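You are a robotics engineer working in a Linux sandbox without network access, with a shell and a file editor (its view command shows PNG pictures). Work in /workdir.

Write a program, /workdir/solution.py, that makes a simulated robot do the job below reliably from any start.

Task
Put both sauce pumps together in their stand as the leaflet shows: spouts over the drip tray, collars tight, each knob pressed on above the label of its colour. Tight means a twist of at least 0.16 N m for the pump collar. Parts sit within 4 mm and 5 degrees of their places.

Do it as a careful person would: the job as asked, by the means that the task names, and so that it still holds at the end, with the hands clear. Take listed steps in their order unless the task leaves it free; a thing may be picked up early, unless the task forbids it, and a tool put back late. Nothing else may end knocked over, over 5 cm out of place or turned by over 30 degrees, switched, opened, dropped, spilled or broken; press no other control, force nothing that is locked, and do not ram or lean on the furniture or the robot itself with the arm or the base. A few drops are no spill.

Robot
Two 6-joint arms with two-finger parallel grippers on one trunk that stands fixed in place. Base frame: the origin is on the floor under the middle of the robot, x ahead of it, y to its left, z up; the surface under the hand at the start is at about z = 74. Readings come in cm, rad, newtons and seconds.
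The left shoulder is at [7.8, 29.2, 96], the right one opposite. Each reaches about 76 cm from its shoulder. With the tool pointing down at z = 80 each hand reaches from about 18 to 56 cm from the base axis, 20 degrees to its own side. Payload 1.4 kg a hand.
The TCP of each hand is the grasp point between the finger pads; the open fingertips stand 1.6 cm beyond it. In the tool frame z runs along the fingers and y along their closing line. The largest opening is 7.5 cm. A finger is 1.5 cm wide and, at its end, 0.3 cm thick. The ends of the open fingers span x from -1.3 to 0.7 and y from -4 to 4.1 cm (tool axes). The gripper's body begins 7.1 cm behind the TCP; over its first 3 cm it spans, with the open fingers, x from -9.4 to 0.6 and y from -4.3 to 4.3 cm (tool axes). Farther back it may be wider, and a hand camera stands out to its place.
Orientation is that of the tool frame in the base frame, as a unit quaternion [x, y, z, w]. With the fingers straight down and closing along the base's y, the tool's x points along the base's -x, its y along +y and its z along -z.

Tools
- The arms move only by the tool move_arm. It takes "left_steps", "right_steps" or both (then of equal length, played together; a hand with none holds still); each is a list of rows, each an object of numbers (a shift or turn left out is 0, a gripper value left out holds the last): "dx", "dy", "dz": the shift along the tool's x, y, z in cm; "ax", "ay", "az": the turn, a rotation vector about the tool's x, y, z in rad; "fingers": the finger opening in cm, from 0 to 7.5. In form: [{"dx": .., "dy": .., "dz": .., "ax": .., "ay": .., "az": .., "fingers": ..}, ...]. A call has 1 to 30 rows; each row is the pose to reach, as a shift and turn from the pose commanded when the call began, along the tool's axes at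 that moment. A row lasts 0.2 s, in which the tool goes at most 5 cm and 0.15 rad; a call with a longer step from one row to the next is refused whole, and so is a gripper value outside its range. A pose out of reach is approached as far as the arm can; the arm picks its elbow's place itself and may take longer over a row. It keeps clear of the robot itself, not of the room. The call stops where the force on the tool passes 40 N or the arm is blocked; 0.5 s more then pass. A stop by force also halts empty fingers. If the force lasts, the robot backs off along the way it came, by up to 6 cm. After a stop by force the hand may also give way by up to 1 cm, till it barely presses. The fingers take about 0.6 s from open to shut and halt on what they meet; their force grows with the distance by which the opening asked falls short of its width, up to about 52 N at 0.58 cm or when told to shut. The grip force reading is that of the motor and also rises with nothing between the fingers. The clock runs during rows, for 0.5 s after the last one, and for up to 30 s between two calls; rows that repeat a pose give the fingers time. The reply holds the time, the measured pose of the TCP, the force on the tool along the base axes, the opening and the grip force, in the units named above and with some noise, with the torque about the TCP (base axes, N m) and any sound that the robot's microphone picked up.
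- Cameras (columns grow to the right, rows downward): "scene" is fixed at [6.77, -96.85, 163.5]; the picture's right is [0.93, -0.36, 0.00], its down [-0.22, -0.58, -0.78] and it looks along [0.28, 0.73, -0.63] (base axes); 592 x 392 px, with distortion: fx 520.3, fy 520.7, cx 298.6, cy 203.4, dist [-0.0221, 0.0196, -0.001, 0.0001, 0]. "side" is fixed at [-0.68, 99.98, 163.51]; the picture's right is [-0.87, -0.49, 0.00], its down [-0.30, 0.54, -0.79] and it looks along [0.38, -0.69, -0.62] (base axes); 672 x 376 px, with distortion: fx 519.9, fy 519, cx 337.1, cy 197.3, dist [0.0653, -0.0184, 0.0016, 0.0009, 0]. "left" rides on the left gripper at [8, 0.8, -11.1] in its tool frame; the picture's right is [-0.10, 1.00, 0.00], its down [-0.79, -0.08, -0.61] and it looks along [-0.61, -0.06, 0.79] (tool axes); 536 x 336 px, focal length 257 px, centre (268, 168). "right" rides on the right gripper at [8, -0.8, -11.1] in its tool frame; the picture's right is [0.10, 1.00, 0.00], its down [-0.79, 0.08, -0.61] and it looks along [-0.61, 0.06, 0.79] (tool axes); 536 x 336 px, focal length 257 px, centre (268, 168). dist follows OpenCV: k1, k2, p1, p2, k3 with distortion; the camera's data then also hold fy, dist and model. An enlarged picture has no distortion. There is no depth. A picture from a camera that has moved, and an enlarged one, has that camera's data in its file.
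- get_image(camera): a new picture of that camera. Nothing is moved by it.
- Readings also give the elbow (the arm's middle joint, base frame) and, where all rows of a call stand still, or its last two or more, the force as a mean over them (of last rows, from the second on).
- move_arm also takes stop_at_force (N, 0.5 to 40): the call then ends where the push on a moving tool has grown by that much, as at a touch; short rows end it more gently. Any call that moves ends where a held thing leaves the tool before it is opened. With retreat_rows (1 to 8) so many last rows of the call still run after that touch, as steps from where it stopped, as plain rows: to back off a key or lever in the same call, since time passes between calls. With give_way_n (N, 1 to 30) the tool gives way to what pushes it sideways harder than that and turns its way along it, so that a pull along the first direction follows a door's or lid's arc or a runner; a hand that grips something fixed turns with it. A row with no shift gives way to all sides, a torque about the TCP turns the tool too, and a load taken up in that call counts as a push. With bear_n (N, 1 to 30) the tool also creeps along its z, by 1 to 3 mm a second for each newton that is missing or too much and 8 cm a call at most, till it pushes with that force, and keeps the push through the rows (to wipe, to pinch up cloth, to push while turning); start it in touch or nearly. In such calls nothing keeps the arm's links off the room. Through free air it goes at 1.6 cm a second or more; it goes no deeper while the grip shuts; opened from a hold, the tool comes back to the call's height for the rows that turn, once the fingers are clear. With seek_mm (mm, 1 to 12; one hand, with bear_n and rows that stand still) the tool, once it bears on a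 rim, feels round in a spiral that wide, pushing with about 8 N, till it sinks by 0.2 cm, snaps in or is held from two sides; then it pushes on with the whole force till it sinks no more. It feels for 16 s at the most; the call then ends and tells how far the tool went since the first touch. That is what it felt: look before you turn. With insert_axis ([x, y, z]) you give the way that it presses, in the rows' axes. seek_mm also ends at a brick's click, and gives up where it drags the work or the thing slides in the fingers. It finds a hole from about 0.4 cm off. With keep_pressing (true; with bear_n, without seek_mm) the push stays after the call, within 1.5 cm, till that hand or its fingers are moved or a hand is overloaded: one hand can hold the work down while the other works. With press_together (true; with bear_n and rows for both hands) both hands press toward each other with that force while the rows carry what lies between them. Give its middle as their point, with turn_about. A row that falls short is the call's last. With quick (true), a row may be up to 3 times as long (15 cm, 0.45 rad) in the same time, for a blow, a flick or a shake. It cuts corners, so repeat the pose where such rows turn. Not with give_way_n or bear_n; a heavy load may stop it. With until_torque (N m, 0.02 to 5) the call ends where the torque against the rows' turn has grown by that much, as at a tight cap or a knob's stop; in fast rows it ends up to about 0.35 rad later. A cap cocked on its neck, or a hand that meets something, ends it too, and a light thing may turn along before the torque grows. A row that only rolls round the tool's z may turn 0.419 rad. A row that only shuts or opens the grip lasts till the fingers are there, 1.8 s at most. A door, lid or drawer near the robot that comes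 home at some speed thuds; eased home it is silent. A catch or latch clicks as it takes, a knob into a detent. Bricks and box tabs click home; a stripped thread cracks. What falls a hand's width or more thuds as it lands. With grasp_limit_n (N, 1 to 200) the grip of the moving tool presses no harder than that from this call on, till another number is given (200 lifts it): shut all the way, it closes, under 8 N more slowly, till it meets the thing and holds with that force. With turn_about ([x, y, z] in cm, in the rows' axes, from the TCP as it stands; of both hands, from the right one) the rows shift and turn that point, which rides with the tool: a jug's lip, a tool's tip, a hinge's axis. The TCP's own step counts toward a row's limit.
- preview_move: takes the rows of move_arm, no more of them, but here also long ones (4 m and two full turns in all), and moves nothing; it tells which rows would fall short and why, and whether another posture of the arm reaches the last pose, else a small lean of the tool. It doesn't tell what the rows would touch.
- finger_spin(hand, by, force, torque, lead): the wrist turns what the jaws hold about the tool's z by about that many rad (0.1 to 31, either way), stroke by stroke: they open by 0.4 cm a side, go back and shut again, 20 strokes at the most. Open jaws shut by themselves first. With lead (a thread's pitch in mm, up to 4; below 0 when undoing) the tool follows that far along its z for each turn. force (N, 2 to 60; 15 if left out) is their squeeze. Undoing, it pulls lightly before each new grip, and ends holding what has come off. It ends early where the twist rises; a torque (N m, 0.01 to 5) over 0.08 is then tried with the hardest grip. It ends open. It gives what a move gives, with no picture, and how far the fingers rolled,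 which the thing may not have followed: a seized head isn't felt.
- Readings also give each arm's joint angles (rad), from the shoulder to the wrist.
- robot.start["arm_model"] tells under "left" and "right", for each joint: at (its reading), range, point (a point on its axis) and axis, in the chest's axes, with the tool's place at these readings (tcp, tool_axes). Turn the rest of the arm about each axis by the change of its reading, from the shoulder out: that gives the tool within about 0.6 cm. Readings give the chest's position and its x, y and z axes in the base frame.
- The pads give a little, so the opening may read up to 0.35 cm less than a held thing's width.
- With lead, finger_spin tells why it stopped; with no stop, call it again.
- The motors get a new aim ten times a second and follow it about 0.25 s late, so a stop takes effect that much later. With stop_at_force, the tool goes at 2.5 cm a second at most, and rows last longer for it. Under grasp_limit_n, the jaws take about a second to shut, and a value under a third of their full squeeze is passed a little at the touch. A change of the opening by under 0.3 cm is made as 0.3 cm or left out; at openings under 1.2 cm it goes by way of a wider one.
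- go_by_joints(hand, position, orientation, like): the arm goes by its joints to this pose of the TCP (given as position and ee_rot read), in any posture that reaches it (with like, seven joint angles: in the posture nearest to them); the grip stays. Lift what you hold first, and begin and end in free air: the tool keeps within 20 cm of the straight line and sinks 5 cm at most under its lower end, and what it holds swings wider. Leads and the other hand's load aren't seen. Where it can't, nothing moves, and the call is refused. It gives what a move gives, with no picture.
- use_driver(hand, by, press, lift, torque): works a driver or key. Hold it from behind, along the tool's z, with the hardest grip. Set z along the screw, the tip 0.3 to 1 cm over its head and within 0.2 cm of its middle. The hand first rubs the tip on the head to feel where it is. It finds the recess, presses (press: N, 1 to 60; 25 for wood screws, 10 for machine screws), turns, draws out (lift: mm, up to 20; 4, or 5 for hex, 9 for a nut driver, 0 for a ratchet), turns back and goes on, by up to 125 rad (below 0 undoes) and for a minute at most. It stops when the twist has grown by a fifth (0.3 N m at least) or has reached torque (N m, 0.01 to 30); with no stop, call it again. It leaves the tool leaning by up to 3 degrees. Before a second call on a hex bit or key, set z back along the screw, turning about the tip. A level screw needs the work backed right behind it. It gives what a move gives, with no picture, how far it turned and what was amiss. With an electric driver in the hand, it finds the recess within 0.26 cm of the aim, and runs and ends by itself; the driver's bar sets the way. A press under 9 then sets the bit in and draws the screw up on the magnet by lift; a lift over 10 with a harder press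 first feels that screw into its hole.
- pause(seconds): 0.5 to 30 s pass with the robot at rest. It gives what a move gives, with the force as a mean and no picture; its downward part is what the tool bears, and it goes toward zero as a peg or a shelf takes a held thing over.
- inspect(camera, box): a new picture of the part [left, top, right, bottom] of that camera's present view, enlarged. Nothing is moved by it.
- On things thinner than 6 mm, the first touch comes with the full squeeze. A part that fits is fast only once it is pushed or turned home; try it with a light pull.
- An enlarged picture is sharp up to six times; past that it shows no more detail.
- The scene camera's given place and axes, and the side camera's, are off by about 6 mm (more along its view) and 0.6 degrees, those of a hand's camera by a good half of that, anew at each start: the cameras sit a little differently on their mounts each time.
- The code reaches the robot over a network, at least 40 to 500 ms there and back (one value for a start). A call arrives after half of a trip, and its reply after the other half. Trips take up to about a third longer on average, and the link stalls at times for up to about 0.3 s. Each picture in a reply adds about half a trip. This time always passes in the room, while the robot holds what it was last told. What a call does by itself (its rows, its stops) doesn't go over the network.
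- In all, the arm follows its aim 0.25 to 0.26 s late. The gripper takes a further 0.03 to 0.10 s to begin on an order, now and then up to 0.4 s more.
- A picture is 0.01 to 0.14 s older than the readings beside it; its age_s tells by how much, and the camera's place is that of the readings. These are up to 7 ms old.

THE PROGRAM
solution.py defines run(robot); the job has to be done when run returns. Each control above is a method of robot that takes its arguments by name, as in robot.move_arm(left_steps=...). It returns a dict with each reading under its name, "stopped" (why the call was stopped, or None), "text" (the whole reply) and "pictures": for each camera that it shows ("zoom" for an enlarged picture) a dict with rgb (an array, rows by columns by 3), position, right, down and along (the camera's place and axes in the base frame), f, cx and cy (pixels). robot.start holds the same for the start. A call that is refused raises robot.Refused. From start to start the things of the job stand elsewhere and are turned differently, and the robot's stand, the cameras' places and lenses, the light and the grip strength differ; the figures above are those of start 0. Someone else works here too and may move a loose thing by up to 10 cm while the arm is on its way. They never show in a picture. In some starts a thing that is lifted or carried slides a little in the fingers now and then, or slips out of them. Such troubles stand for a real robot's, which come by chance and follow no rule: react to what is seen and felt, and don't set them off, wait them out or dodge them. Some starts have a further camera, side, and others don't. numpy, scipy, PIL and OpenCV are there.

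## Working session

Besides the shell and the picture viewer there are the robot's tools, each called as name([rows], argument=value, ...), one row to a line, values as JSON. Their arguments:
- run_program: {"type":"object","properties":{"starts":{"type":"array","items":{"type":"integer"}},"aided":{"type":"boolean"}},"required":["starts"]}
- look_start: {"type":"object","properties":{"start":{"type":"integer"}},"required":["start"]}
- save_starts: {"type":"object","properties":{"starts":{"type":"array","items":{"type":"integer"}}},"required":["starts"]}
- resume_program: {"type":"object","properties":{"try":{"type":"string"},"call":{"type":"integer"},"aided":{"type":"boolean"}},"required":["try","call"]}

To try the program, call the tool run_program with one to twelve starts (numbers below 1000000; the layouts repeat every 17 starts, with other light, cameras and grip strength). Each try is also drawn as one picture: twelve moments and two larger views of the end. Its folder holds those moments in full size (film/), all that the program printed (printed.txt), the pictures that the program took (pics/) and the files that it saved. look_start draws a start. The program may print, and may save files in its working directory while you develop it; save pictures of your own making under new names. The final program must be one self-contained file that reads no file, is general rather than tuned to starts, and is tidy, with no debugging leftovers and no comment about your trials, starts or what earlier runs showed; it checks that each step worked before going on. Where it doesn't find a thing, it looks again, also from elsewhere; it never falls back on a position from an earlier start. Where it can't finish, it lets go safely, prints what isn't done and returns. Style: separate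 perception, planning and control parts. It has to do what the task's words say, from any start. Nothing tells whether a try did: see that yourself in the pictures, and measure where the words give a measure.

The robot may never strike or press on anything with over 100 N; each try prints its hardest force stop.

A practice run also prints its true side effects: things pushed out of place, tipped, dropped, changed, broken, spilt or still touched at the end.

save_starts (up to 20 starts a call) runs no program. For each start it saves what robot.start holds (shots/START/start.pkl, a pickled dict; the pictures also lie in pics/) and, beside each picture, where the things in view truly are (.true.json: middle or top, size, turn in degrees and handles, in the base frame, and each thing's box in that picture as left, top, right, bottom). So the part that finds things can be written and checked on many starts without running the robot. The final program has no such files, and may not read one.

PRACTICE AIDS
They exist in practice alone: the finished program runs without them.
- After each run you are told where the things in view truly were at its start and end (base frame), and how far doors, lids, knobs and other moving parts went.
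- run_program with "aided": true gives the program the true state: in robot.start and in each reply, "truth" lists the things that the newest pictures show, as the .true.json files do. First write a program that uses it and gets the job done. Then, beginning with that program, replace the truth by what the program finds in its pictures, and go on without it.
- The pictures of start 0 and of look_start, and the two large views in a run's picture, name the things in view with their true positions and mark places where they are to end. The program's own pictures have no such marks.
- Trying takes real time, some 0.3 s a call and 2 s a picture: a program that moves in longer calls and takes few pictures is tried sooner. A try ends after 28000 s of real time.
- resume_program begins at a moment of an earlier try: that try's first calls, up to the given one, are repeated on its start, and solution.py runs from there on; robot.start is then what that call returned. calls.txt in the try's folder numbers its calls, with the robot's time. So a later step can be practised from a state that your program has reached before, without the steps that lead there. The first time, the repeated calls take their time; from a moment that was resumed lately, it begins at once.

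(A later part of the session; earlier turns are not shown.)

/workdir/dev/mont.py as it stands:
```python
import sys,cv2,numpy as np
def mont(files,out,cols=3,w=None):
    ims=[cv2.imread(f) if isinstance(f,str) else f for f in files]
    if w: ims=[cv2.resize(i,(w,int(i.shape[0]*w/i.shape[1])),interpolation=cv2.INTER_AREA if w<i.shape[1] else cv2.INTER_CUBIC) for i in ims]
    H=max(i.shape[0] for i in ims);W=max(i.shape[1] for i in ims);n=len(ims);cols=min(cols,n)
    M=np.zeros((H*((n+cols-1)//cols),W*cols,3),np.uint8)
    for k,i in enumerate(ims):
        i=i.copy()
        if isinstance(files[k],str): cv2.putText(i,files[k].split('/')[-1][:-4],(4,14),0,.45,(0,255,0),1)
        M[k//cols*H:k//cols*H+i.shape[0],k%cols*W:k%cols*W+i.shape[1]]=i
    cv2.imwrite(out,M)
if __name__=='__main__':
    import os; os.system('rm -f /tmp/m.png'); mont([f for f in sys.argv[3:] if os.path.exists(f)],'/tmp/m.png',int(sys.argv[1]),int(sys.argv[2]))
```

```bash
cd /workdir; cat src/g_search.py; cat src/e_belief.py
```

```text
from f_world import *  # build:drop

# ---------------------------------------------------------------- perception: finding things

STOCK = {"stand": 1, "rack": 1, "jar": 2, "tray": 1, "lid": 2, "knob": 2, "collar": 2, "barrel": 2, "plunger": 2}


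def chroma(rgb):
    logs = np.log(rgb + 8)
    return logs[..., ::2] - logs[..., 1:2]


def ring(radius, z, x=0.0, n=6):
    return [(x + radius * math.cos(a), radius * math.sin(a), z) for a in np.arange(n) * 2 * math.pi / n]


def lattice(xs, ys, z):
    return [(x, y, z) for x in xs for y in ys]


SPOTS = {
    "stand": {"light": lattice((0, -5, 5), (0, -5.3, 5.3, -9.5, 9.5), 5.5) + lattice((-11,), (-8, 0, 8), 1.1)},
    "rack": {"grey": lattice((0, -1.9, 1.9), (0, -5.5, 5.5, -10.4, 10.4), 3.3)},
    "jar": {"light": lattice((0, -5, 5), (0, -4, 4), 7.9) + lattice((-4.6, 4.6), (-3.6, 3.6), 2)},
    "tray": {"dark": lattice((0, -2, 2), (0, -4.4, 4.4, -8.8, 8.8), 1.5)},
    "lid": {"dark": lattice((0, -5, 5), (0, -4, 4), 1.05), "light": [(-5.5, 0, 5.0), (-7.5, 0, 5.15)]},
    "knob": {"vivid": [(0, 0, 3)] + ring(1.3, 2.6)},
    "collar": {"grey": [(0, 0, 1.5)] + ring(1.7, 2.6) + ring(1.7, 0.6)},
    "barrel": {"dark": [(0, 0, 10.1)], "light": ring(1.4, 10.1, n=8)},
    "plunger": {"light": [(0, 0, z) for z in (9, 5, 7, 11, 13)]},
}


class Pattern:
    """How a thing in one rest pose shows from anywhere above: some edges, and some spots of known tone."""

    def __init__(self, kind, rest=np.eye(4), period=None):
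        shape = SHAPES[kind]
        self.kind, self.rest = kind, rest
        points, tangents = (np.vstack(part) for part in zip(*shape.creases))
        eyes = apply(inverse(rest), ring(120, 200, n=5))
        shown = np.flatnonzero(sum(~shape.hides(eye, points) for eye in eyes) >= 4)
        shown = shown[::1 + len(shown) // (90 if shape.period else 40)]
        edges = [(points[k], tangents[k], 0) for k in shown]
        for solid in shape.solids if shape.period == 0 else ():
            for s in (np.arange(0.5, solid.z1 - solid.z0, 1.0) if "s" in solid.lines else ()):
                edges += [((0, 0, solid.z0 + s), UP, side * solid.low[4]) for side in (-1, 1)]
        points, tangents, self.offsets = (np.array(part, float) for part in zip(*edges))
        self.points, self.tangents = apply(rest, points), tangents @ rest[:3, :3].T
        self.spots = {tone: apply(rest, points) for tone, points in SPOTS[kind].items()}
        cloud = apply(rest, shape.surface(1.0))
        low, high = np.percentile(cloud[:, :2], 2, axis=0) - 1.3, np.percentile(cloud[:, :2], 98, axis=0) + 1.3
        around = section_ring(rect(low[0], high[0], low[1], high[1], 2.0), 0.2 * max(high - low))
        self.around = np.column_stack([around, np.full(len(around), 0.6 * cloud[:, 2].max())])[::1 + len(around) // 16]
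        period = shape.period if period is None else period
        extent = np.hypot(*self.points[:, :2].T).max()
        self.step = 0.6 if period else 0.35
        self.yaws = np.linspace(0, period, 1 + int(period * extent / 0.9), endpoint=False)


class Sight:
    """A picture from a known place, with the tone of each pixel."""

    def __init__(self, world, camera, picture):
        self.world, self.camera, self.picture = world, camera, picture
        self.arms = [Body(hand.shape, hand.T) for hand in world.hands.values()] + [hand.links() for hand in world.hands.values()]
        self.colour, light = chroma(picture.smooth), picture.smooth.mean(2)
        cells = np.array(lattice(np.arange(32, 72, 1.5), np.arange(-40, 41, 1.5), TABLE))
        u, v = self.pixels(cells[self.shown(cells, self.arms)]).T
        self.tones = None
        if len(u) > 40:
            samples = self.colour[v, u]
            crowd = (np.linalg.norm(samples[:, None] - samples[::5], axis=2) < 0.12).sum(1)
            usual = samples[np.argmax(crowd * np.minimum(np.linalg.norm(samples, axis=1), 0.35) ** 2)]
            ramp = lambda value, low, high: np.clip((value - low) / (high - low), 0, 1)
            table = ramp(np.linalg.norm(self.colour - usual, axis=2), *np.array([0.55, 0.35]) * max(np.linalg.norm(usual), 0.2))
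            light = light / np.average(light[v, u], weights=table[v, u] + 1e-6)
            vivid = ramp(np.linalg.norm(self.colour, axis=2), 0.45, 0.8)
            self.tones = {"table": table, "vivid": (1 - table) * vivid,
                          "grey": (1 - table) * ramp(light, 1.7, 1.3) * (1 - vivid),
                          "dark": (1 - 0.7 * table) * ramp(light, 1.15, 0.85) * (1 - vivid * (1 - table)),
                          "light": (1 - table) * ramp(light, 0.7, 1.2) * (1 - vivid)}
            solid = cv2.erode((table > 0.5).astype(np.uint8), np.ones((7, 7)))
            self.hull = cv2.dilate(cv2.fillConvexPoly(solid, cv2.convexHull(cv2.findNonZero(solid)), 1), np.ones((25, 25)))

    def pixels(self, points):
        pixels = np.rint(self.picture.pixels(apply(inverse(self.camera.T), points)))
        return np.clip(pixels, 0, self.picture.size - 1).astype(int)

    def shown(self, points, blockers):
        local = apply(inverse(self.camera.T), points)
        shown = self.picture.inside(self.picture.pixels(local)) & (local[:, 2] > 2)
        for body in blockers:
            into = inverse(body.T)
            shown[shown] = ~body.shape.hides(apply(into, self.camera.position), apply(into, points[shown]))
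        return shown

    def tone_at(self, tone, local):
        pixels = self.picture.pixels(local).astype(np.float32)
        return cv2.remap(self.tones[tone], pixels[..., 0], pixels[..., 1], cv2.INTER_NEAREST)

    def scores(self, pattern, places, yaw):
        """How well the pattern fits at each of the places, by its tones and then by its edges."""
        turn = self.camera.T[:3, :3].T @ rot((0, 0, yaw))
        origins = apply(inverse(self.camera.T), places).astype(np.float32)[:, None]
        tones = [self.tone_at(tone, origins + (spots @ turn.T).astype(np.float32)).mean(1) for tone, spots in pattern.spots.items()]
        tone = np.average(tones, axis=0, weights=[len(spots) for spots in pattern.spots.values()])
        bare = self.tone_at("table", origins + (pattern.around @ turn.T).astype(np.float32)).mean(1)
        scores, likely = np.zeros(len(places)), np.argsort(-tone - 0.6 * bare)[:max(150, 6000 // len(pattern.yaws))]
        likely = likely[tone[likely] > 0.4]
        local, t = origins[likely] + pattern.points @ turn.T, pattern.tangents @ turn.T
        along = t[:, :2] - local[..., :2] * t[:, 2:] / local[..., 2:]
        normals = unit(along[..., ::-1] * [-1, 1])
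        pixels = self.picture.pixels(local) + normals * (self.picture.f * pattern.offsets / local[..., 2])[..., None]
        if len(likely):
            spread = 2 if self.picture.f / np.median(local[..., 2]) < 11 else 4
            scores[likely] = self.picture.edge_score(pixels, normals, spread).mean(1) + 0.3 * tone[likely] + 0.15 * bare[likely]
        return scores

    def candidates(self, pattern, most, near=None):
        """The likeliest poses of a thing in this picture, with their scores."""
        places = np.stack(np.meshgrid(np.arange(18, 92, pattern.step), np.arange(-62, 62, pattern.step), [TABLE]), -1).reshape(-1, 3)
        if near is not None:
            places = places[np.linalg.norm(places[:, :2] - near[:2], axis=1) < near[2]]
        u, v = self.pixels(places).T
        places = places[self.hull[v, u] > 0]
        tone, spots = next(iter(pattern.spots.items()))
        middles = places + [0, 0, spots[0][2]]
        u, v = self.pixels(middles).T
        likely = cv2.dilate(self.tones[tone], np.ones((5, 5)))[v, u] > 0.4
        places = places[likely][self.shown(middles[likely], self.arms)][:30000]
        if not len(places):
            return []
        scores = np.array([self.scores(pattern, places, yaw) for yaw in pattern.yaws])
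        found = []
        for _ in range(6 * most):
            j, k = np.unravel_index(scores.argmax(), scores.shape)
            if len(found) == most or scores[j, k] < 0.4:
                break
            T = flat_pose(*places[k], pattern.yaws[j]) @ pattern.rest
            if not self.world.is_taken(SHAPES[pattern.kind], T):
                found.append((float(scores[j, k]), T))
            scores[:, np.linalg.norm(places - places[k], axis=1) < (3 if len(pattern.yaws) > 1 else 1.5)] = 0
        return found

    def colour_of(self, points, blockers):
        """The summed chroma of the vivid ones among these points."""
        u, v = self.pixels(points[self.shown(points, blockers)]).T
        return self.tones["vivid"][v, u] @ self.colour[v, u]


@functools.lru_cache(maxsize=None)
def upright_pattern(kind):
    return Pattern(kind, pose((0, 0, RACK_FLOOR if kind == "plunger" else 0)))


class Ground:
    """The table in cells: where it is bare, and how high unknown things on it may be."""

    CELL, CORNER, CELLS = 0.5, np.array([5.0, -80.0]), np.array([200, 320])
    LEVELS = np.array([0, 1.5, 3, 4.5, 6, 8, 11, 15, 20, 28])

    def __init__(self):
        index = np.indices(self.CELLS).reshape(2, -1).T
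        self.points = np.column_stack([self.CORNER + (index + 0.5) * self.CELL, np.full(len(index), TABLE)])
        self.ceiling, self.covered = np.full(len(index), self.LEVELS[-1]), []
        self.bare, self.heights = np.zeros(self.CELLS, bool), np.zeros(self.CELLS, np.float32)

    def carve(self, sight):
        """Where the table shows, the line of sight to it is free."""
        eye, table = sight.camera.position, cv2.erode(sight.tones["table"], np.ones((3, 3)))
        for level in self.LEVELS[:-1]:
            index = np.flatnonzero((self.ceiling > level) & (unit(eye - self.points - level * UP)[:, 2] > 0.42))
            index = index[sight.shown(self.points[index] + level * UP, [] if level else sight.arms)]
            u, v = sight.pixels(self.points[index] + level * UP).T
            self.ceiling[index[table[v, u] > 0.6]] = level
            if level == 0:
                self.covered.append((eye, index[sight.tones["table"][v, u] < 0.3]))

    def explain(self, things):
        """What covers the table and is none of these things is an obstacle."""
        grid = lambda flags: flags.reshape(self.CELLS).astype(np.uint8)
        kernel = lambda n: cv2.getStructuringElement(cv2.MORPH_ELLIPSE, (n, n))
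        bare = cv2.morphologyEx(grid(self.ceiling == 0), cv2.MORPH_OPEN, kernel(5))
        top = cv2.fillConvexPoly(bare.copy(), cv2.convexHull(cv2.findNonZero(bare)), 1).ravel() > 0
        strange = np.zeros(len(self.points), bool)
        for k, (eye, index) in enumerate(self.covered):
            index, hidden = index[top[index] & (self.ceiling[index] > 0)], np.zeros(len(self.points), bool)
            for thing in things:
                into = inverse(thing.T)
                hidden[index] |= thing.shape.hides(apply(into, eye), apply(into, self.points[index]))
            index = index[cv2.dilate(grid(hidden), kernel(7)).ravel()[index] == 0]
            self.covered[k], strange[index] = (eye, index), True
        strange = cv2.morphologyEx(grid(strange), cv2.MORPH_OPEN, kernel(5))
        self.heights = (strange * (TABLE + self.ceiling.reshape(self.CELLS))).astype(np.float32)
        self.bare = cv2.morphologyEx(grid(top) & (strange == 0), cv2.MORPH_OPEN, kernel(5)) > 0


class Finder:
    """Searches pictures for the things that the world still lacks, and reads the labels."""

    def __init__(self, world):
        self.world, self.labels = world, {1: np.zeros(2), -1: np.zeros(2)}
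        world.ground = Ground()

    def missing(self):
        return [kind for kind, count in STOCK.items() if len(self.world.of_kind(kind)) < count]

    def labels_read(self):
        return min(map(np.linalg.norm, self.labels.values())) > 8 and unit(self.labels[1]) @ unit(self.labels[-1]) < 0.85

    def sight(self, camera, points=None):
        box = camera.frame(points)
        if box is None:
            return None
        picture = self.world.picture(camera, box)
        if self.world.things:
            self.world.fit({camera: picture}, self.world.things)
        sight = Sight(self.world, camera, picture)
        return sight if sight.tones else None

    def survey(self, camera, points=None):
        sight = self.sight(camera, points)
        if sight is None:
            return
        for kind in self.missing():
            for score, T in sight.candidates(upright_pattern(kind), STOCK[kind] + 1):
                if score > 0.64 and kind in self.missing():
                    self.confirm(sight, kind, T, score)
        self.read_labels(sight)
        self.world.ground.carve(sight)

    def confirm(self, sight, kind, T, score):
        """Try a candidate on an enlarged picture; returns the thing if it holds."""
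        world, camera, shape = self.world, sight.camera, SHAPES[kind]
        if world.is_taken(shape, T):
            return None
        saved = world.belief.save()
        thing = world.add(kind, shifted(T, world.floor_at(T[:3, 3]) * UP), [3, 3, 0.02, 0.002, 0.002, 0.08 * bool(shape.period)])
        rough, fine = world.fit({camera: sight.picture}, [thing], 5.0).get(thing, 0), 0
        if rough > 0.5 and not world.is_taken(shape, thing.T, thing):
            fine = world.fit(world.views(thing.points(), [camera]), [thing], 8.0).get(thing, 0)
        self.verdict(kind, thing, score, rough, fine)  # build:drop
        if fine > 0.6:
            thing.colour = unit(sight.colour_of(apply(thing.T, SPOTS[kind]["vivid"]), [])) if kind == "knob" else None
            return thing
        world.remove(thing, saved)
        return None

    def verdict(self, *what):  # build:drop
        pass  # build:drop

    def read_labels(self, sight):
        for stand in self.world.of_kind("stand"):
            for side in self.labels:
                heights = np.linspace(*LABEL_Z, 6)[1:-1]
                spots = [(STAND_FRONT - 0.1, side * BAY_Y + y, z) for y in np.linspace(-3.5, 3.5, 12) for z in heights]
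                self.labels[side] += sight.colour_of(apply(stand.T, spots), self.world.things + sight.arms)
from d_vision import *  # build:drop

# ---------------------------------------------------------------- perception: the joint estimate


def twist_about(origin, axes=np.eye(3)):
    """From a shift and a turn about origin (along axes) to a twist about the base frame's origin."""
    lever = np.cross(origin, axes.T).T
    return np.block([[axes, lever], [np.zeros((3, 3)), axes]])


def nudged(T, change):
    return pose(T[:3, 3] + change[:3], rot(change[3:]) @ T[:3, :3])


class Belief:
    """One Gaussian over all that is uncertain: things, cameras and the arms' hidden errors.

    A member has a value and a method nudge(change); its error has a slot in the covariance.
    """

    def __init__(self):
        self.slots, self.cov = {}, np.zeros((0, 0))
        self.random = np.random.default_rng(0)

    def add(self, member, sigmas):
        n, m = len(self.cov), len(sigmas)
        self.slots[member] = slice(n, n + m)
        self.cov = np.pad(self.cov, (0, m))
        self.loosen(member, sigmas)

    def drop(self, member):
        slot = self.slots.pop(member)
        size = slot.stop - slot.start
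        self.cov = np.delete(np.delete(self.cov, slot, 0), slot, 1)
        self.slots = {m: s if s.start < slot.start else slice(s.start - size, s.stop - size) for m, s in self.slots.items()}

    def loosen(self, member, sigmas):
        slot = self.slots[member]
        self.cov[slot, slot] += np.diag(np.square(sigmas))

    def redefine(self, member, matrix, sigmas):
        """The member's error becomes matrix times the present errors, plus fresh noise."""
        slot = self.slots[member]
        rows = matrix @ self.cov
        self.cov[slot, :], self.cov[:, slot] = rows, rows.T
        self.cov[slot, slot] = rows @ matrix.T
        self.loosen(member, sigmas)

    def forget(self, member, sigmas):
        self.redefine(member, np.zeros((len(sigmas), len(self.cov))), sigmas)

    def spread_over(self, member, block):
        matrix = np.zeros((len(block), len(self.cov)))
        matrix[:, self.slots[member]] = block
        return matrix

    def save(self):
        return {member: member.value.copy() for member in self.slots}, self.cov.copy()

    def restore(self, saved, change=None):
        values, cov = saved
        self.cov = cov.copy()
        for member, slot in self.slots.items():
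            member.value = values[member].copy()
            if change is not None and change[slot].any():
                member.nudge(change[slot])

    def measure(self, matrix, residual, sigmas):
        """Take in that matrix times the errors was found to be residual."""
        gain = np.linalg.solve(matrix @ self.cov @ matrix.T + np.diag(np.square(sigmas)), matrix @ self.cov).T
        self.restore(self.save(), gain @ residual)
        self.cov -= gain @ matrix @ self.cov
        self.cov = (self.cov + self.cov.T) / 2


class Placed:
    """Something with an uncertain pose, in the base frame or in that of a carrier."""

    def __init__(self, belief, T, sigmas, carrier=None):
        self.belief, self.value, self.carrier = belief, T.copy(), carrier
        belief.add(self, sigmas)

    @property
    def T(self):
        return self.value if self.carrier is None else self.carrier.T @ self.value

    @property
    def position(self):
        return self.T[:3, 3]

    def nudge(self, change):
        self.value = nudged(self.value, change)

    def twist(self):
        """How the errors in the belief move it."""
        if self.carrier is None:
            return self.belief.spread_over(self, twist_about(self.position))
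        return self.carrier.twist() + self.belief.spread_over(self, twist_about(self.position, self.carrier.T[:3, :3]))

    def jolt(self, frame, sigmas):
        """It may have shifted along, and turned about, the axes of frame."""
        slot, axes = self.belief.slots[self], np.eye(3) if self.carrier is None else self.carrier.T[:3, :3]
        root = np.linalg.solve(twist_about(self.position, axes), twist_about(frame[:3, 3], frame[:3, :3])) * sigmas
        self.belief.cov[slot, slot] += root @ root.T

    def motion_in(self, other, frame):
        """How the errors move it against another member (None: the room), along and about the axes of frame."""
        twist = self.twist() if other is None else self.twist() - other.twist()
        return np.linalg.solve(twist_about(frame[:3, 3], frame[:3, :3]), twist)

    def doubt(self, other, frame):
        motion = self.motion_in(other, frame)
        return np.sqrt(np.maximum(((motion @ self.belief.cov) * motion).sum(1), 0))

    def hand_to(self, carrier, sigmas):
        """Let it ride with another carrier (None: the room) from where it is now."""
        T, twist = self.T, self.twist()
        frame = np.eye(4) if carrier is None else carrier.T
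        if carrier is not None:
            twist = twist - carrier.twist()
        self.value, self.carrier = inverse(frame) @ T, carrier
        self.belief.redefine(self, np.linalg.solve(twist_about(T[:3, 3], frame[:3, :3]), twist), sigmas)


class Alignment:
    """Fits the belief to the edges of some things in several views (a picture for each camera) at once."""

    MODEL_ERROR = 0.025
    SPREADS = (16, 8, 4, 2, 1)

    def __init__(self, belief, views, things, blockers):
        self.belief, self.views, self.blockers = belief, views, blockers
        self.things = list(things)
        self.prior = belief.save()
        self.change = np.zeros(len(belief.cov))
        self.trace()
        self.met, self.support, self.surprise, self.score = {}, {}, 0.0, 0.0

    def trace(self):
        around = [(b, b.shape, b.T) for b in self.blockers]
        traced = {(camera, t): Outline(picture, camera.T, t.shape, t.T, [(s, T) for b, s, T in around if b is not t])
                  for camera, picture in self.views.items() for t in self.things}
        self.outlines = {key: outline for key, outline in traced.items() if len(outline) >= 6}

    def move_to(self, change):
        self.change = change
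        self.belief.restore(self.prior, change)
        for (camera, thing), outline in self.outlines.items():
            outline.project(inverse(camera.T) @ thing.T)

    def samples(self, root):
        """For each view: its picture, and some edge points with their normals and their motion along root."""
        for camera, picture in self.views.items():
            parts = [(o.pixels, o.normals, o.motion(camera.T) @ ((thing.twist() - camera.twist()) @ root))
                     for (seen_by, thing), o in self.outlines.items() if seen_by is camera]
            if parts:
                pixels, normals, motion = map(np.concatenate, zip(*parts))
                chosen = np.sort(self.belief.random.permutation(len(pixels))[:220 if len(self.views) == 1 else 130])
                yield picture, pixels[chosen], normals[chosen], motion[chosen].reshape(-1, root.shape[1])

    def search(self, widest):
        """Try many poses within the prior, from coarse to fine, and move to the best."""
        values, vectors = np.linalg.eigh(self.prior[1])
        root = vectors[:, values > 1e-12] * np.sqrt(values[values > 1e-12])
        samples = list(self.samples(root))
        motion = np.vstack([sample[-1] for sample in samples])
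        _, sizes, modes = np.linalg.svd(motion / math.sqrt(len(motion) / 2), full_matrices=False)
        count = min(8, int((sizes > 0.7).sum()))
        if count == 0:
            return 0.0
        sizes, modes = sizes[:count], modes[:count]
        here = modes @ np.linalg.lstsq(root, self.change, rcond=None)[0]
        best, width = np.zeros((1, count)), np.minimum(1.5, widest / sizes)
        for spread in [s for s in self.SPREADS if s <= max(1, min(widest, sizes[0]) / 2)] + [1]:
            tries = best[self.belief.random.integers(len(best), size=900)]
            tries = np.vstack([best, tries + width * self.belief.random.normal(size=tries.shape)])
            score = -0.25 * ((tries + here) ** 2).sum(1)
            for picture, pixels, normals, motion in samples:
                moved = pixels + (tries @ (modes @ motion.T)).reshape(len(tries), -1, 2)
                score += 40 * min(1.0, len(pixels) / 120) ** 0.5 * picture.edge_score(moved, normals, spread).mean(1)
            best = self.distinct(tries[np.argsort(-score)[:80]], sizes / spread)
            width = np.minimum(0.7, 0.6 * spread / sizes)
        self.move_to(self.change + root @ modes.T @ best[0])
        return float(np.linalg.norm(best[0] * sizes))

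    @staticmethod
    def distinct(ranked, scale, most=6):
        kept = [ranked[0]]
        for candidate in ranked[1:]:
            if len(kept) < most and np.linalg.norm((np.array(kept) - candidate) * scale, axis=1).min() > 1.0:
                kept.append(candidate)
        return np.array(kept)

    def step(self, reach):
        """One robust Gauss-Newton step towards the nearest edges."""
        n = len(self.change)
        information, pull = np.zeros((n, n)), np.zeros(n)
        for (camera, thing), outline in self.outlines.items():
            offset, strength, doubt = outline.match(reach)
            scale, twist = outline.picture.f / outline.local[:, 2], thing.twist() - camera.twist()
            tolerance = np.maximum(0.7 * reach, 1.5 * self.MODEL_ERROR * scale)
            trust = strength / (1 + (offset / tolerance) ** 2) ** 2
            company = np.bincount(outline.runs, trust)[outline.runs]
            weight = trust / (0.3 + company * (0.04 + doubt ** 2 + (self.MODEL_ERROR * scale) ** 2))
            rows = np.einsum("ni,nij->nj", outline.normals, outline.motion(camera.T))
            information += twist.T @ ((rows.T * weight) @ rows) @ twist
            pull += twist.T @ (rows.T @ (weight * offset))
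            self.met[camera, thing] = float(np.mean(strength * (np.abs(offset) < np.maximum(1.2, 0.05 * scale))))
        cov = self.prior[1]
        blend_in = np.linalg.inv(np.eye(n) + information @ cov)
        dual = blend_in @ (pull + information @ self.change)
        self.move_to(cov @ dual)
        self.surprise = math.sqrt(max(0.0, dual @ self.change))
        self.posterior = (cov @ blend_in + blend_in.T @ cov) / 2

    def share_met(self, things):
        """What share of these things' edges the pictures bear out."""
        keys = [key for key in self.met if key[1] in things]
        return float(np.average([self.met[key] for key in keys], weights=[len(self.outlines[key]) ** 0.7 for key in keys]))

    def run(self, widest=200.0):
        for _ in range(2):
            moved = self.search(widest) if self.outlines else 0
            if moved > 3:
                self.trace()
            if moved < 10:
                break
            widest = 0.25 * moved + 2
        if self.outlines:
            for reach in (3.0, 2.0, 1.5, 1.2, 1.2):
                self.step(reach)
            self.support = {thing: self.share_met([thing]) for _, thing in self.met}
            self.score = self.share_met(self.things)
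        return self

    def accept(self):
        self.belief.cov = self.posterior

    def reject(self):
        self.belief.restore(self.prior)
```

```bash
cd /workdir; grep -n -A32 "MOVE jar" runs/028_start63/log.txt | cut -c1-170 | head -70; ls runs/028_start63/v00[6-9]* | head -20
```

```text
83:[69] MOVE jar [67. 12. 74.] 164 tilt 0 cost 3.1 left p 50 h -16 0 to [61.  1. 74.] 180 t66
84-[74]      v53 scrile s0.83 u1.6  barr68/74 lid95/86 stan87/90 tray84
85-[74]      v54 scrile s0.63 u3.0  jar72/57/64
86-[74]      v55 scrile s0.63 u3.0  jar72/58/64
87-[74]      v56 scrile s0.62 u2.9  jar71/57/63
88-[74]      truth jar [-0.1   0.11 -0.02] tilt 0 0
89-[79]      v57 le s0.54 u1.0  jar54
90-[81]    closed 0.24 [1.9, 0.8]
91-[86]      v58 scrile s0.84 u1.7  stan83/93/57
92-[86]      v59 scrile s0.36 u3.3  jar17/56/24
93-[86]      v60 scrile s0.44 u2.7  jar30/27/79
94-[86]      v61 scrile s0.49 u4.4  jar47/35/75
95-[86] OFF TRUTH jar [ 0.73 -0.41 -0.36] tilt 4 4
96-[86]    in hand [ 0.63  0.   -0.82] [-1.35 -0.95  1.6 ]
97-[90]      v62 scrile s0.86 u1.0  stan83/91/75
98-[90]      v63 scrile s0.44 u2.4  jar22/33/75
99-[90]      v64 scrile s0.46 u1.6  jar26/27/84
100-[90]      v65 scrile s0.53 u5.1  jar66/37/65
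101-[90] OFF TRUTH jar [ 0.38 -0.39 -0.26] tilt 2 2
102-[90]    in hand [ 0.32 -0.01 -0.48] [-1.4  -0.92  1.52]
103-[93]    lined up [5.1, 4.4, 2.8, 0.3] [-0.   -0.03  5.61] [0.59 0.57 0.92]
104-[94]    down [-0.39  0.25  5.34] 0.8
105-[95]    bear [-0.19 -0.02  5.23]
106-[99]      v66 scrile s0.86 u2.8  stan86/94/59
107-[99]      v67 scrile s0.50 u0.7  jar29/36/81
108-[99]      v68 scrile s0.49 u1.2  jar28/32/83
109-[99]      v69 scrile s0.56 u4.7  jar81/49/50
110-[99] OFF TRUTH jar [ 0.32 -0.4  -0.2 ] tilt 1 0
111-[99]    in hand [ 0.3  -0.01 -0.43] [-1.38 -0.94  1.45]
112-[105]    lined up [1.0, 1.0, 1.9, 1.5, 1.5, 1.0, 0.4] [-0.   -0.04  5.85] [0.5  0.55 0.56]
113-[106]    down [-0.28  0.2   5.36] 0.8
114-[107]    down [-0.44  0.24  5.34] 0.8
115-[108]    bear [-0.27  0.09  5.21]
runs/028_start63/v0069_0051.jpg
runs/028_start63/v0069_0052.jpg
runs/028_start63/v0074_0053.jpg
runs/028_start63/v0074_0054.jpg
runs/028_start63/v0074_0055.jpg
runs/028_start63/v0074_0056.jpg
runs/028_start63/v0079_0057.jpg
runs/028_start63/v0086_0058.jpg
runs/028_start63/v0086_0059.jpg
runs/028_start63/v0086_0060.jpg
runs/028_start63/v0086_0061.jpg
runs/028_start63/v0090_0062.jpg
runs/028_start63/v0090_0063.jpg
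runs/028_start63/v0090_0064.jpg
runs/028_start63/v0090_0065.jpg
runs/028_start63/v0099_0066.jpg
runs/028_start63/v0099_0067.jpg
runs/028_start63/v0099_0068.jpg
runs/028_start63/v0099_0069.jpg
```

```bash
cd /workdir; python3 dev/mont.py 1 1600 runs/028_start63/v0074_0054.jpg runs/028_start63/v0086_0059.jpg runs/028_start63/v0086_0061.jpg runs/028_start63/v0099_0069.jpg; grep -E "v[0-9]+ .*jar" runs/028_start63/log.txt | head -20 | cut -c1-150; cat src/d_vision.py
```

```text
[6]      v5 sc s0.84 u0.9  jar84
[7]      v6 sc s0.84 u2.6  jar84
[16]      v24 sc s0.77 u0.6  stan85 jar84 tray77 lid52 knob73
[22]      v33 le s0.82 u2.0  stan88 jar84 tray91 lid67 coll82
[24]      v34 le s0.82 u3.0  stan85 jar80 tray86 lid68 knob87
[26]      v35 le s0.86 u3.9  stan99 jar88 barr85 lid81
[28]      v36 le s0.76 u3.1  stan75 jar81 tray77 lid67 knob76
[30]      v37 ri s0.80 u2.0  stan86 jar81 tray87 lid74 knob83
[30]      v38 ri s0.79 u0.7  jar79
[31]      v39 ri s0.85 u3.9  jar85
[33]      v40 ri s0.77 u2.8  stan85 jar76 tray68 lid75 coll76
[35]      v41 ri s0.85 u3.6  stan97 lid74 coll77 jar87
[37]      v42 ri s0.77 u3.0  stan79 jar72 tray87 lid68 coll79
[41]      v43 scrile s0.89 u3.8  stan89/92/91 jar87 lid85 coll91/91 coll95/97
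[74]      v54 scrile s0.63 u3.0  jar72/57/64
[74]      v55 scrile s0.63 u3.0  jar72/58/64
[74]      v56 scrile s0.62 u2.9  jar71/57/63
[79]      v57 le s0.54 u1.0  jar54
[86]      v59 scrile s0.36 u3.3  jar17/56/24
[86]      v60 scrile s0.44 u2.7  jar30/27/79
from b_shapes import *  # build:drop

# ---------------------------------------------------------------- perception: pictures and edges

DIRECTIONS = 8


class Picture:
    """An undistorted picture with its lens, and the edges in it."""

    def __init__(self, data):
        self.rgb = np.asarray(data["rgb"])
        self.f = float(data["f"])
        self.centre = np.array([data["cx"] - 0.5, data["cy"] - 0.5])
        self.size = np.array(self.rgb.shape[1::-1])
        u, _, vt = np.linalg.svd(np.column_stack([data["right"], data["down"], data["along"]]))
        self.stated = pose(data["position"], u @ vt)
        self.smooth = cv2.GaussianBlur(self.rgb.astype(np.float32), (0, 0), 0.8)
        dx, dy = (cv2.Sobel(self.smooth, cv2.CV_32F, *order, scale=1 / 8) for order in ((1, 0), (0, 1)))
        self.tensor = [(a * b).mean(2) for a, b in ((dx, dx), (dx, dy), (dy, dy))]
        self.grain = 0.6 + 1.5 * float(np.sqrt(np.percentile((self.tensor[0] + self.tensor[2])[::3, ::3], 30)))
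        self.maps = {}

    def pixels(self, local):
        return self.centre + self.f * local[..., :2] / np.maximum(local[..., 2:], 1e-3)

    def inside(self, pixels, border=2):
        return np.all((pixels > border) & (pixels < self.size - 1 - border), axis=-1)

    def strength(self, slope):
        """Edge slope on a scale from 0 to 1, so that faint edges count nearly as much as strong ones."""
        return slope ** 2 / (slope ** 2 + (2 * self.grain) ** 2)

    def edge_map(self, spread):
        """For each direction, how much each pixel lies on an edge across it, less what is usual nearby."""
        if spread not in self.maps:
            if 0 not in self.maps:
                self.maps[0] = self.thin_edges()
            layers = self.maps[0]
            if spread:
                near = cv2.getStructuringElement(cv2.MORPH_ELLIPSE, (2 * spread - 1,) * 2)
                layers = [cv2.GaussianBlur(cv2.dilate(layer, near), (0, 0), 0.7 * spread) for layer in layers]
                layers = [layer - 0.7 * cv2.blur(layer, (8 * spread + 13,) * 2) for layer in layers]
            self.maps[spread] = np.array(layers)
        return self.maps[spread]

    def thin_edges(self):
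        xx, xy, yy = self.tensor
        angle = 0.5 * np.arctan2(2 * xy, xx - yy)
        slope = np.sqrt(np.hypot(xx - yy, 2 * xy))
        u, v = np.meshgrid(*(np.arange(n, dtype=np.float32) for n in self.size))
        du, dv = np.cos(angle), np.sin(angle)
        crest = slope >= np.maximum(*(cv2.remap(slope, u + s * du, v + s * dv, cv2.INTER_LINEAR) for s in (-1, 1)))
        value = cv2.dilate(crest.astype(np.float32), np.ones((2, 2), np.uint8)) * self.strength(slope)
        return np.array([value * np.clip(3 * np.cos(2 * angle - 2 * k * math.pi / DIRECTIONS) - 1.8, 0, 1)
                         for k in range(DIRECTIONS)], np.float32)

    def edge_score(self, pixels, normals, spread):
        """The edge map's value at these pixels; 0 outside the picture."""
        direction = np.rint(np.arctan2(normals[..., 1], normals[..., 0]) * DIRECTIONS / math.pi).astype(int) % DIRECTIONS
        u, v = (np.rint(pixels[..., k]).astype(int) for k in (0, 1))
        ok = (u >= 0) & (u < self.size[0]) & (v >= 0) & (v < self.size[1])
        return self.edge_map(spread)[direction, v * ok, u * ok] * ok

    def nearest_edges(self, pixels, normals, room, reach):
        """How far along each normal, within its room, the likeliest edge lies, and how strong it is."""
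        steps = np.arange(-math.ceil(2 * reach) - 2, math.ceil(2 * reach) + 2.1, 0.5)
        along = np.stack([-normals[:, 1], normals[:, 0]], 1)
        profile = 0
        for side in (-1.2, 0, 1.2):
            at = ((pixels + side * along)[:, None] + steps[:, None] * normals[:, None]).astype(np.float32)
            profile = profile + cv2.remap(self.smooth, at[..., 0], at[..., 1], cv2.INTER_LINEAR,
                                          borderMode=cv2.BORDER_REPLICATE) / 3
        slope = np.sqrt(((profile[:, 3:] - profile[:, :-3]) ** 2).mean(2)) / 1.5
        before, here, after = slope[:, :-2], slope[:, 1:-1], slope[:, 2:]
        offset = (steps[1:-4] + 0.75) + 0.25 * (after - before) / np.maximum(2 * here - before - after, 1e-6)
        allowed = (offset > -room[:, :1]) & (offset < room[:, 1:])
        strength = self.strength(here) * ((here >= before) & (here > after) & allowed)
        best = np.argmax(strength * here ** 0.25 * np.exp(-0.5 * np.minimum((offset / reach) ** 2, 50)), axis=1)
        rows = np.arange(len(best))
        strength = strength[rows, best]
        return np.where(strength > 0, offset[rows, best], 0), strength


class Outline:
    """The edges of one thing that a camera can see."""

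    def __init__(self, picture, camera, shape, place, blockers=(), spacing=3.0):
        self.picture = picture
        eye = apply(inverse(place), camera[:3, 3])
        self.points, self.tangents, self.runs, self.spacing = shape.outline(eye)
        self.project(inverse(camera) @ place)
        self.all_runs = len(self.points)
        self.index = np.arange(len(self.points))
        self.keep(picture.inside(self.pixels) & (self.local[:, 2] > 2) & (self.length > 0.15))
        cells = np.column_stack([self.runs, np.floor(self.pixels / spacing)]).astype(np.int64) @ [1 << 24, 1 << 12, 1]
        self.keep(np.sort(np.unique(cells, return_index=True)[1]))
        self.keep(~shape.hides(eye, self.points))
        self.unblocked = len(self.points)
        for other, where in blockers:
            if len(self.points):
                into = inverse(where)
                self.keep(~other.hides(apply(into, camera[:3, 3]), apply(into @ place, self.points)))
        self.gaps = self.gaps_to_neighbours(spacing)

    def gaps_to_neighbours(self, least):
        """Pixels to the next edge that runs alongside, against and with each normal."""
        (u, v), (nu, nv) = self.pixels.T.astype(np.float32), self.normals.T.astype(np.float32)
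        du, dv = u - u[:, None], v - v[:, None]
        parallel = nu * nu[:, None] + nv * nv[:, None]
        alongside = (np.abs(parallel) > 0.8) & (self.runs != self.runs[:, None])
        parallel = np.where(alongside, parallel, 1)
        across = (du * nu + dv * nv) / parallel
        span = np.maximum(least, 0.6 * self.spacing * self.length * self.picture.f / self.local[:, 2])
        alongside &= np.abs((dv * nu[:, None] - du * nv[:, None]) / parallel) < span
        alongside &= np.abs(across) > 0.4
        return np.column_stack([np.where(alongside & (s * across > 0), s * across, 99).min(1, initial=99) for s in (-1, 1)])

    def match(self, reach):
        """Offsets to the picture's edges, their strength, and the doubt from edges too close to tell apart."""
        offset, strength = self.picture.nearest_edges(self.pixels, self.normals, np.maximum(0.55 * self.gaps, 1.0), reach)
        crowding = self.gaps.min(1)
        return offset, strength, np.where(crowding < 4, 0.5 * np.minimum(crowding, 4.5 - crowding), 0)

    def __len__(self):
        return len(self.points)

    def keep(self, which):
        for name in ("points", "tangents", "runs", "spacing", "local", "pixels", "normals", "length", "index"):
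            setattr(self, name, getattr(self, name)[which])

    def project(self, into_camera):
        self.local = apply(into_camera, self.points)
        self.pixels = self.picture.pixels(self.local)
        t = self.tangents @ into_camera[:3, :3].T
        along = t[:, :2] - self.local[:, :2] * t[:, 2:] / np.maximum(self.local[:, 2:], 1e-3)
        self.length = np.hypot(along[:, 0], along[:, 1])
        self.normals = np.stack([-along[:, 1], along[:, 0]], 1) / np.maximum(self.length, 1e-9)[:, None]

    def motion(self, camera):
        """Pixels moved (points, 2, 6) per twist of the thing, given about the base frame's origin."""
        x, y, z = self.local.T
        lens = np.stack([np.stack([1 / z, 0 * z, -x / z ** 2], 1), np.stack([0 * z, 1 / z, -y / z ** 2], 1)], 1)
        shift = self.picture.f * lens @ camera[:3, :3].T
        return np.concatenate([shift, np.cross(apply(camera, self.local)[:, None], shift)], 2)
```

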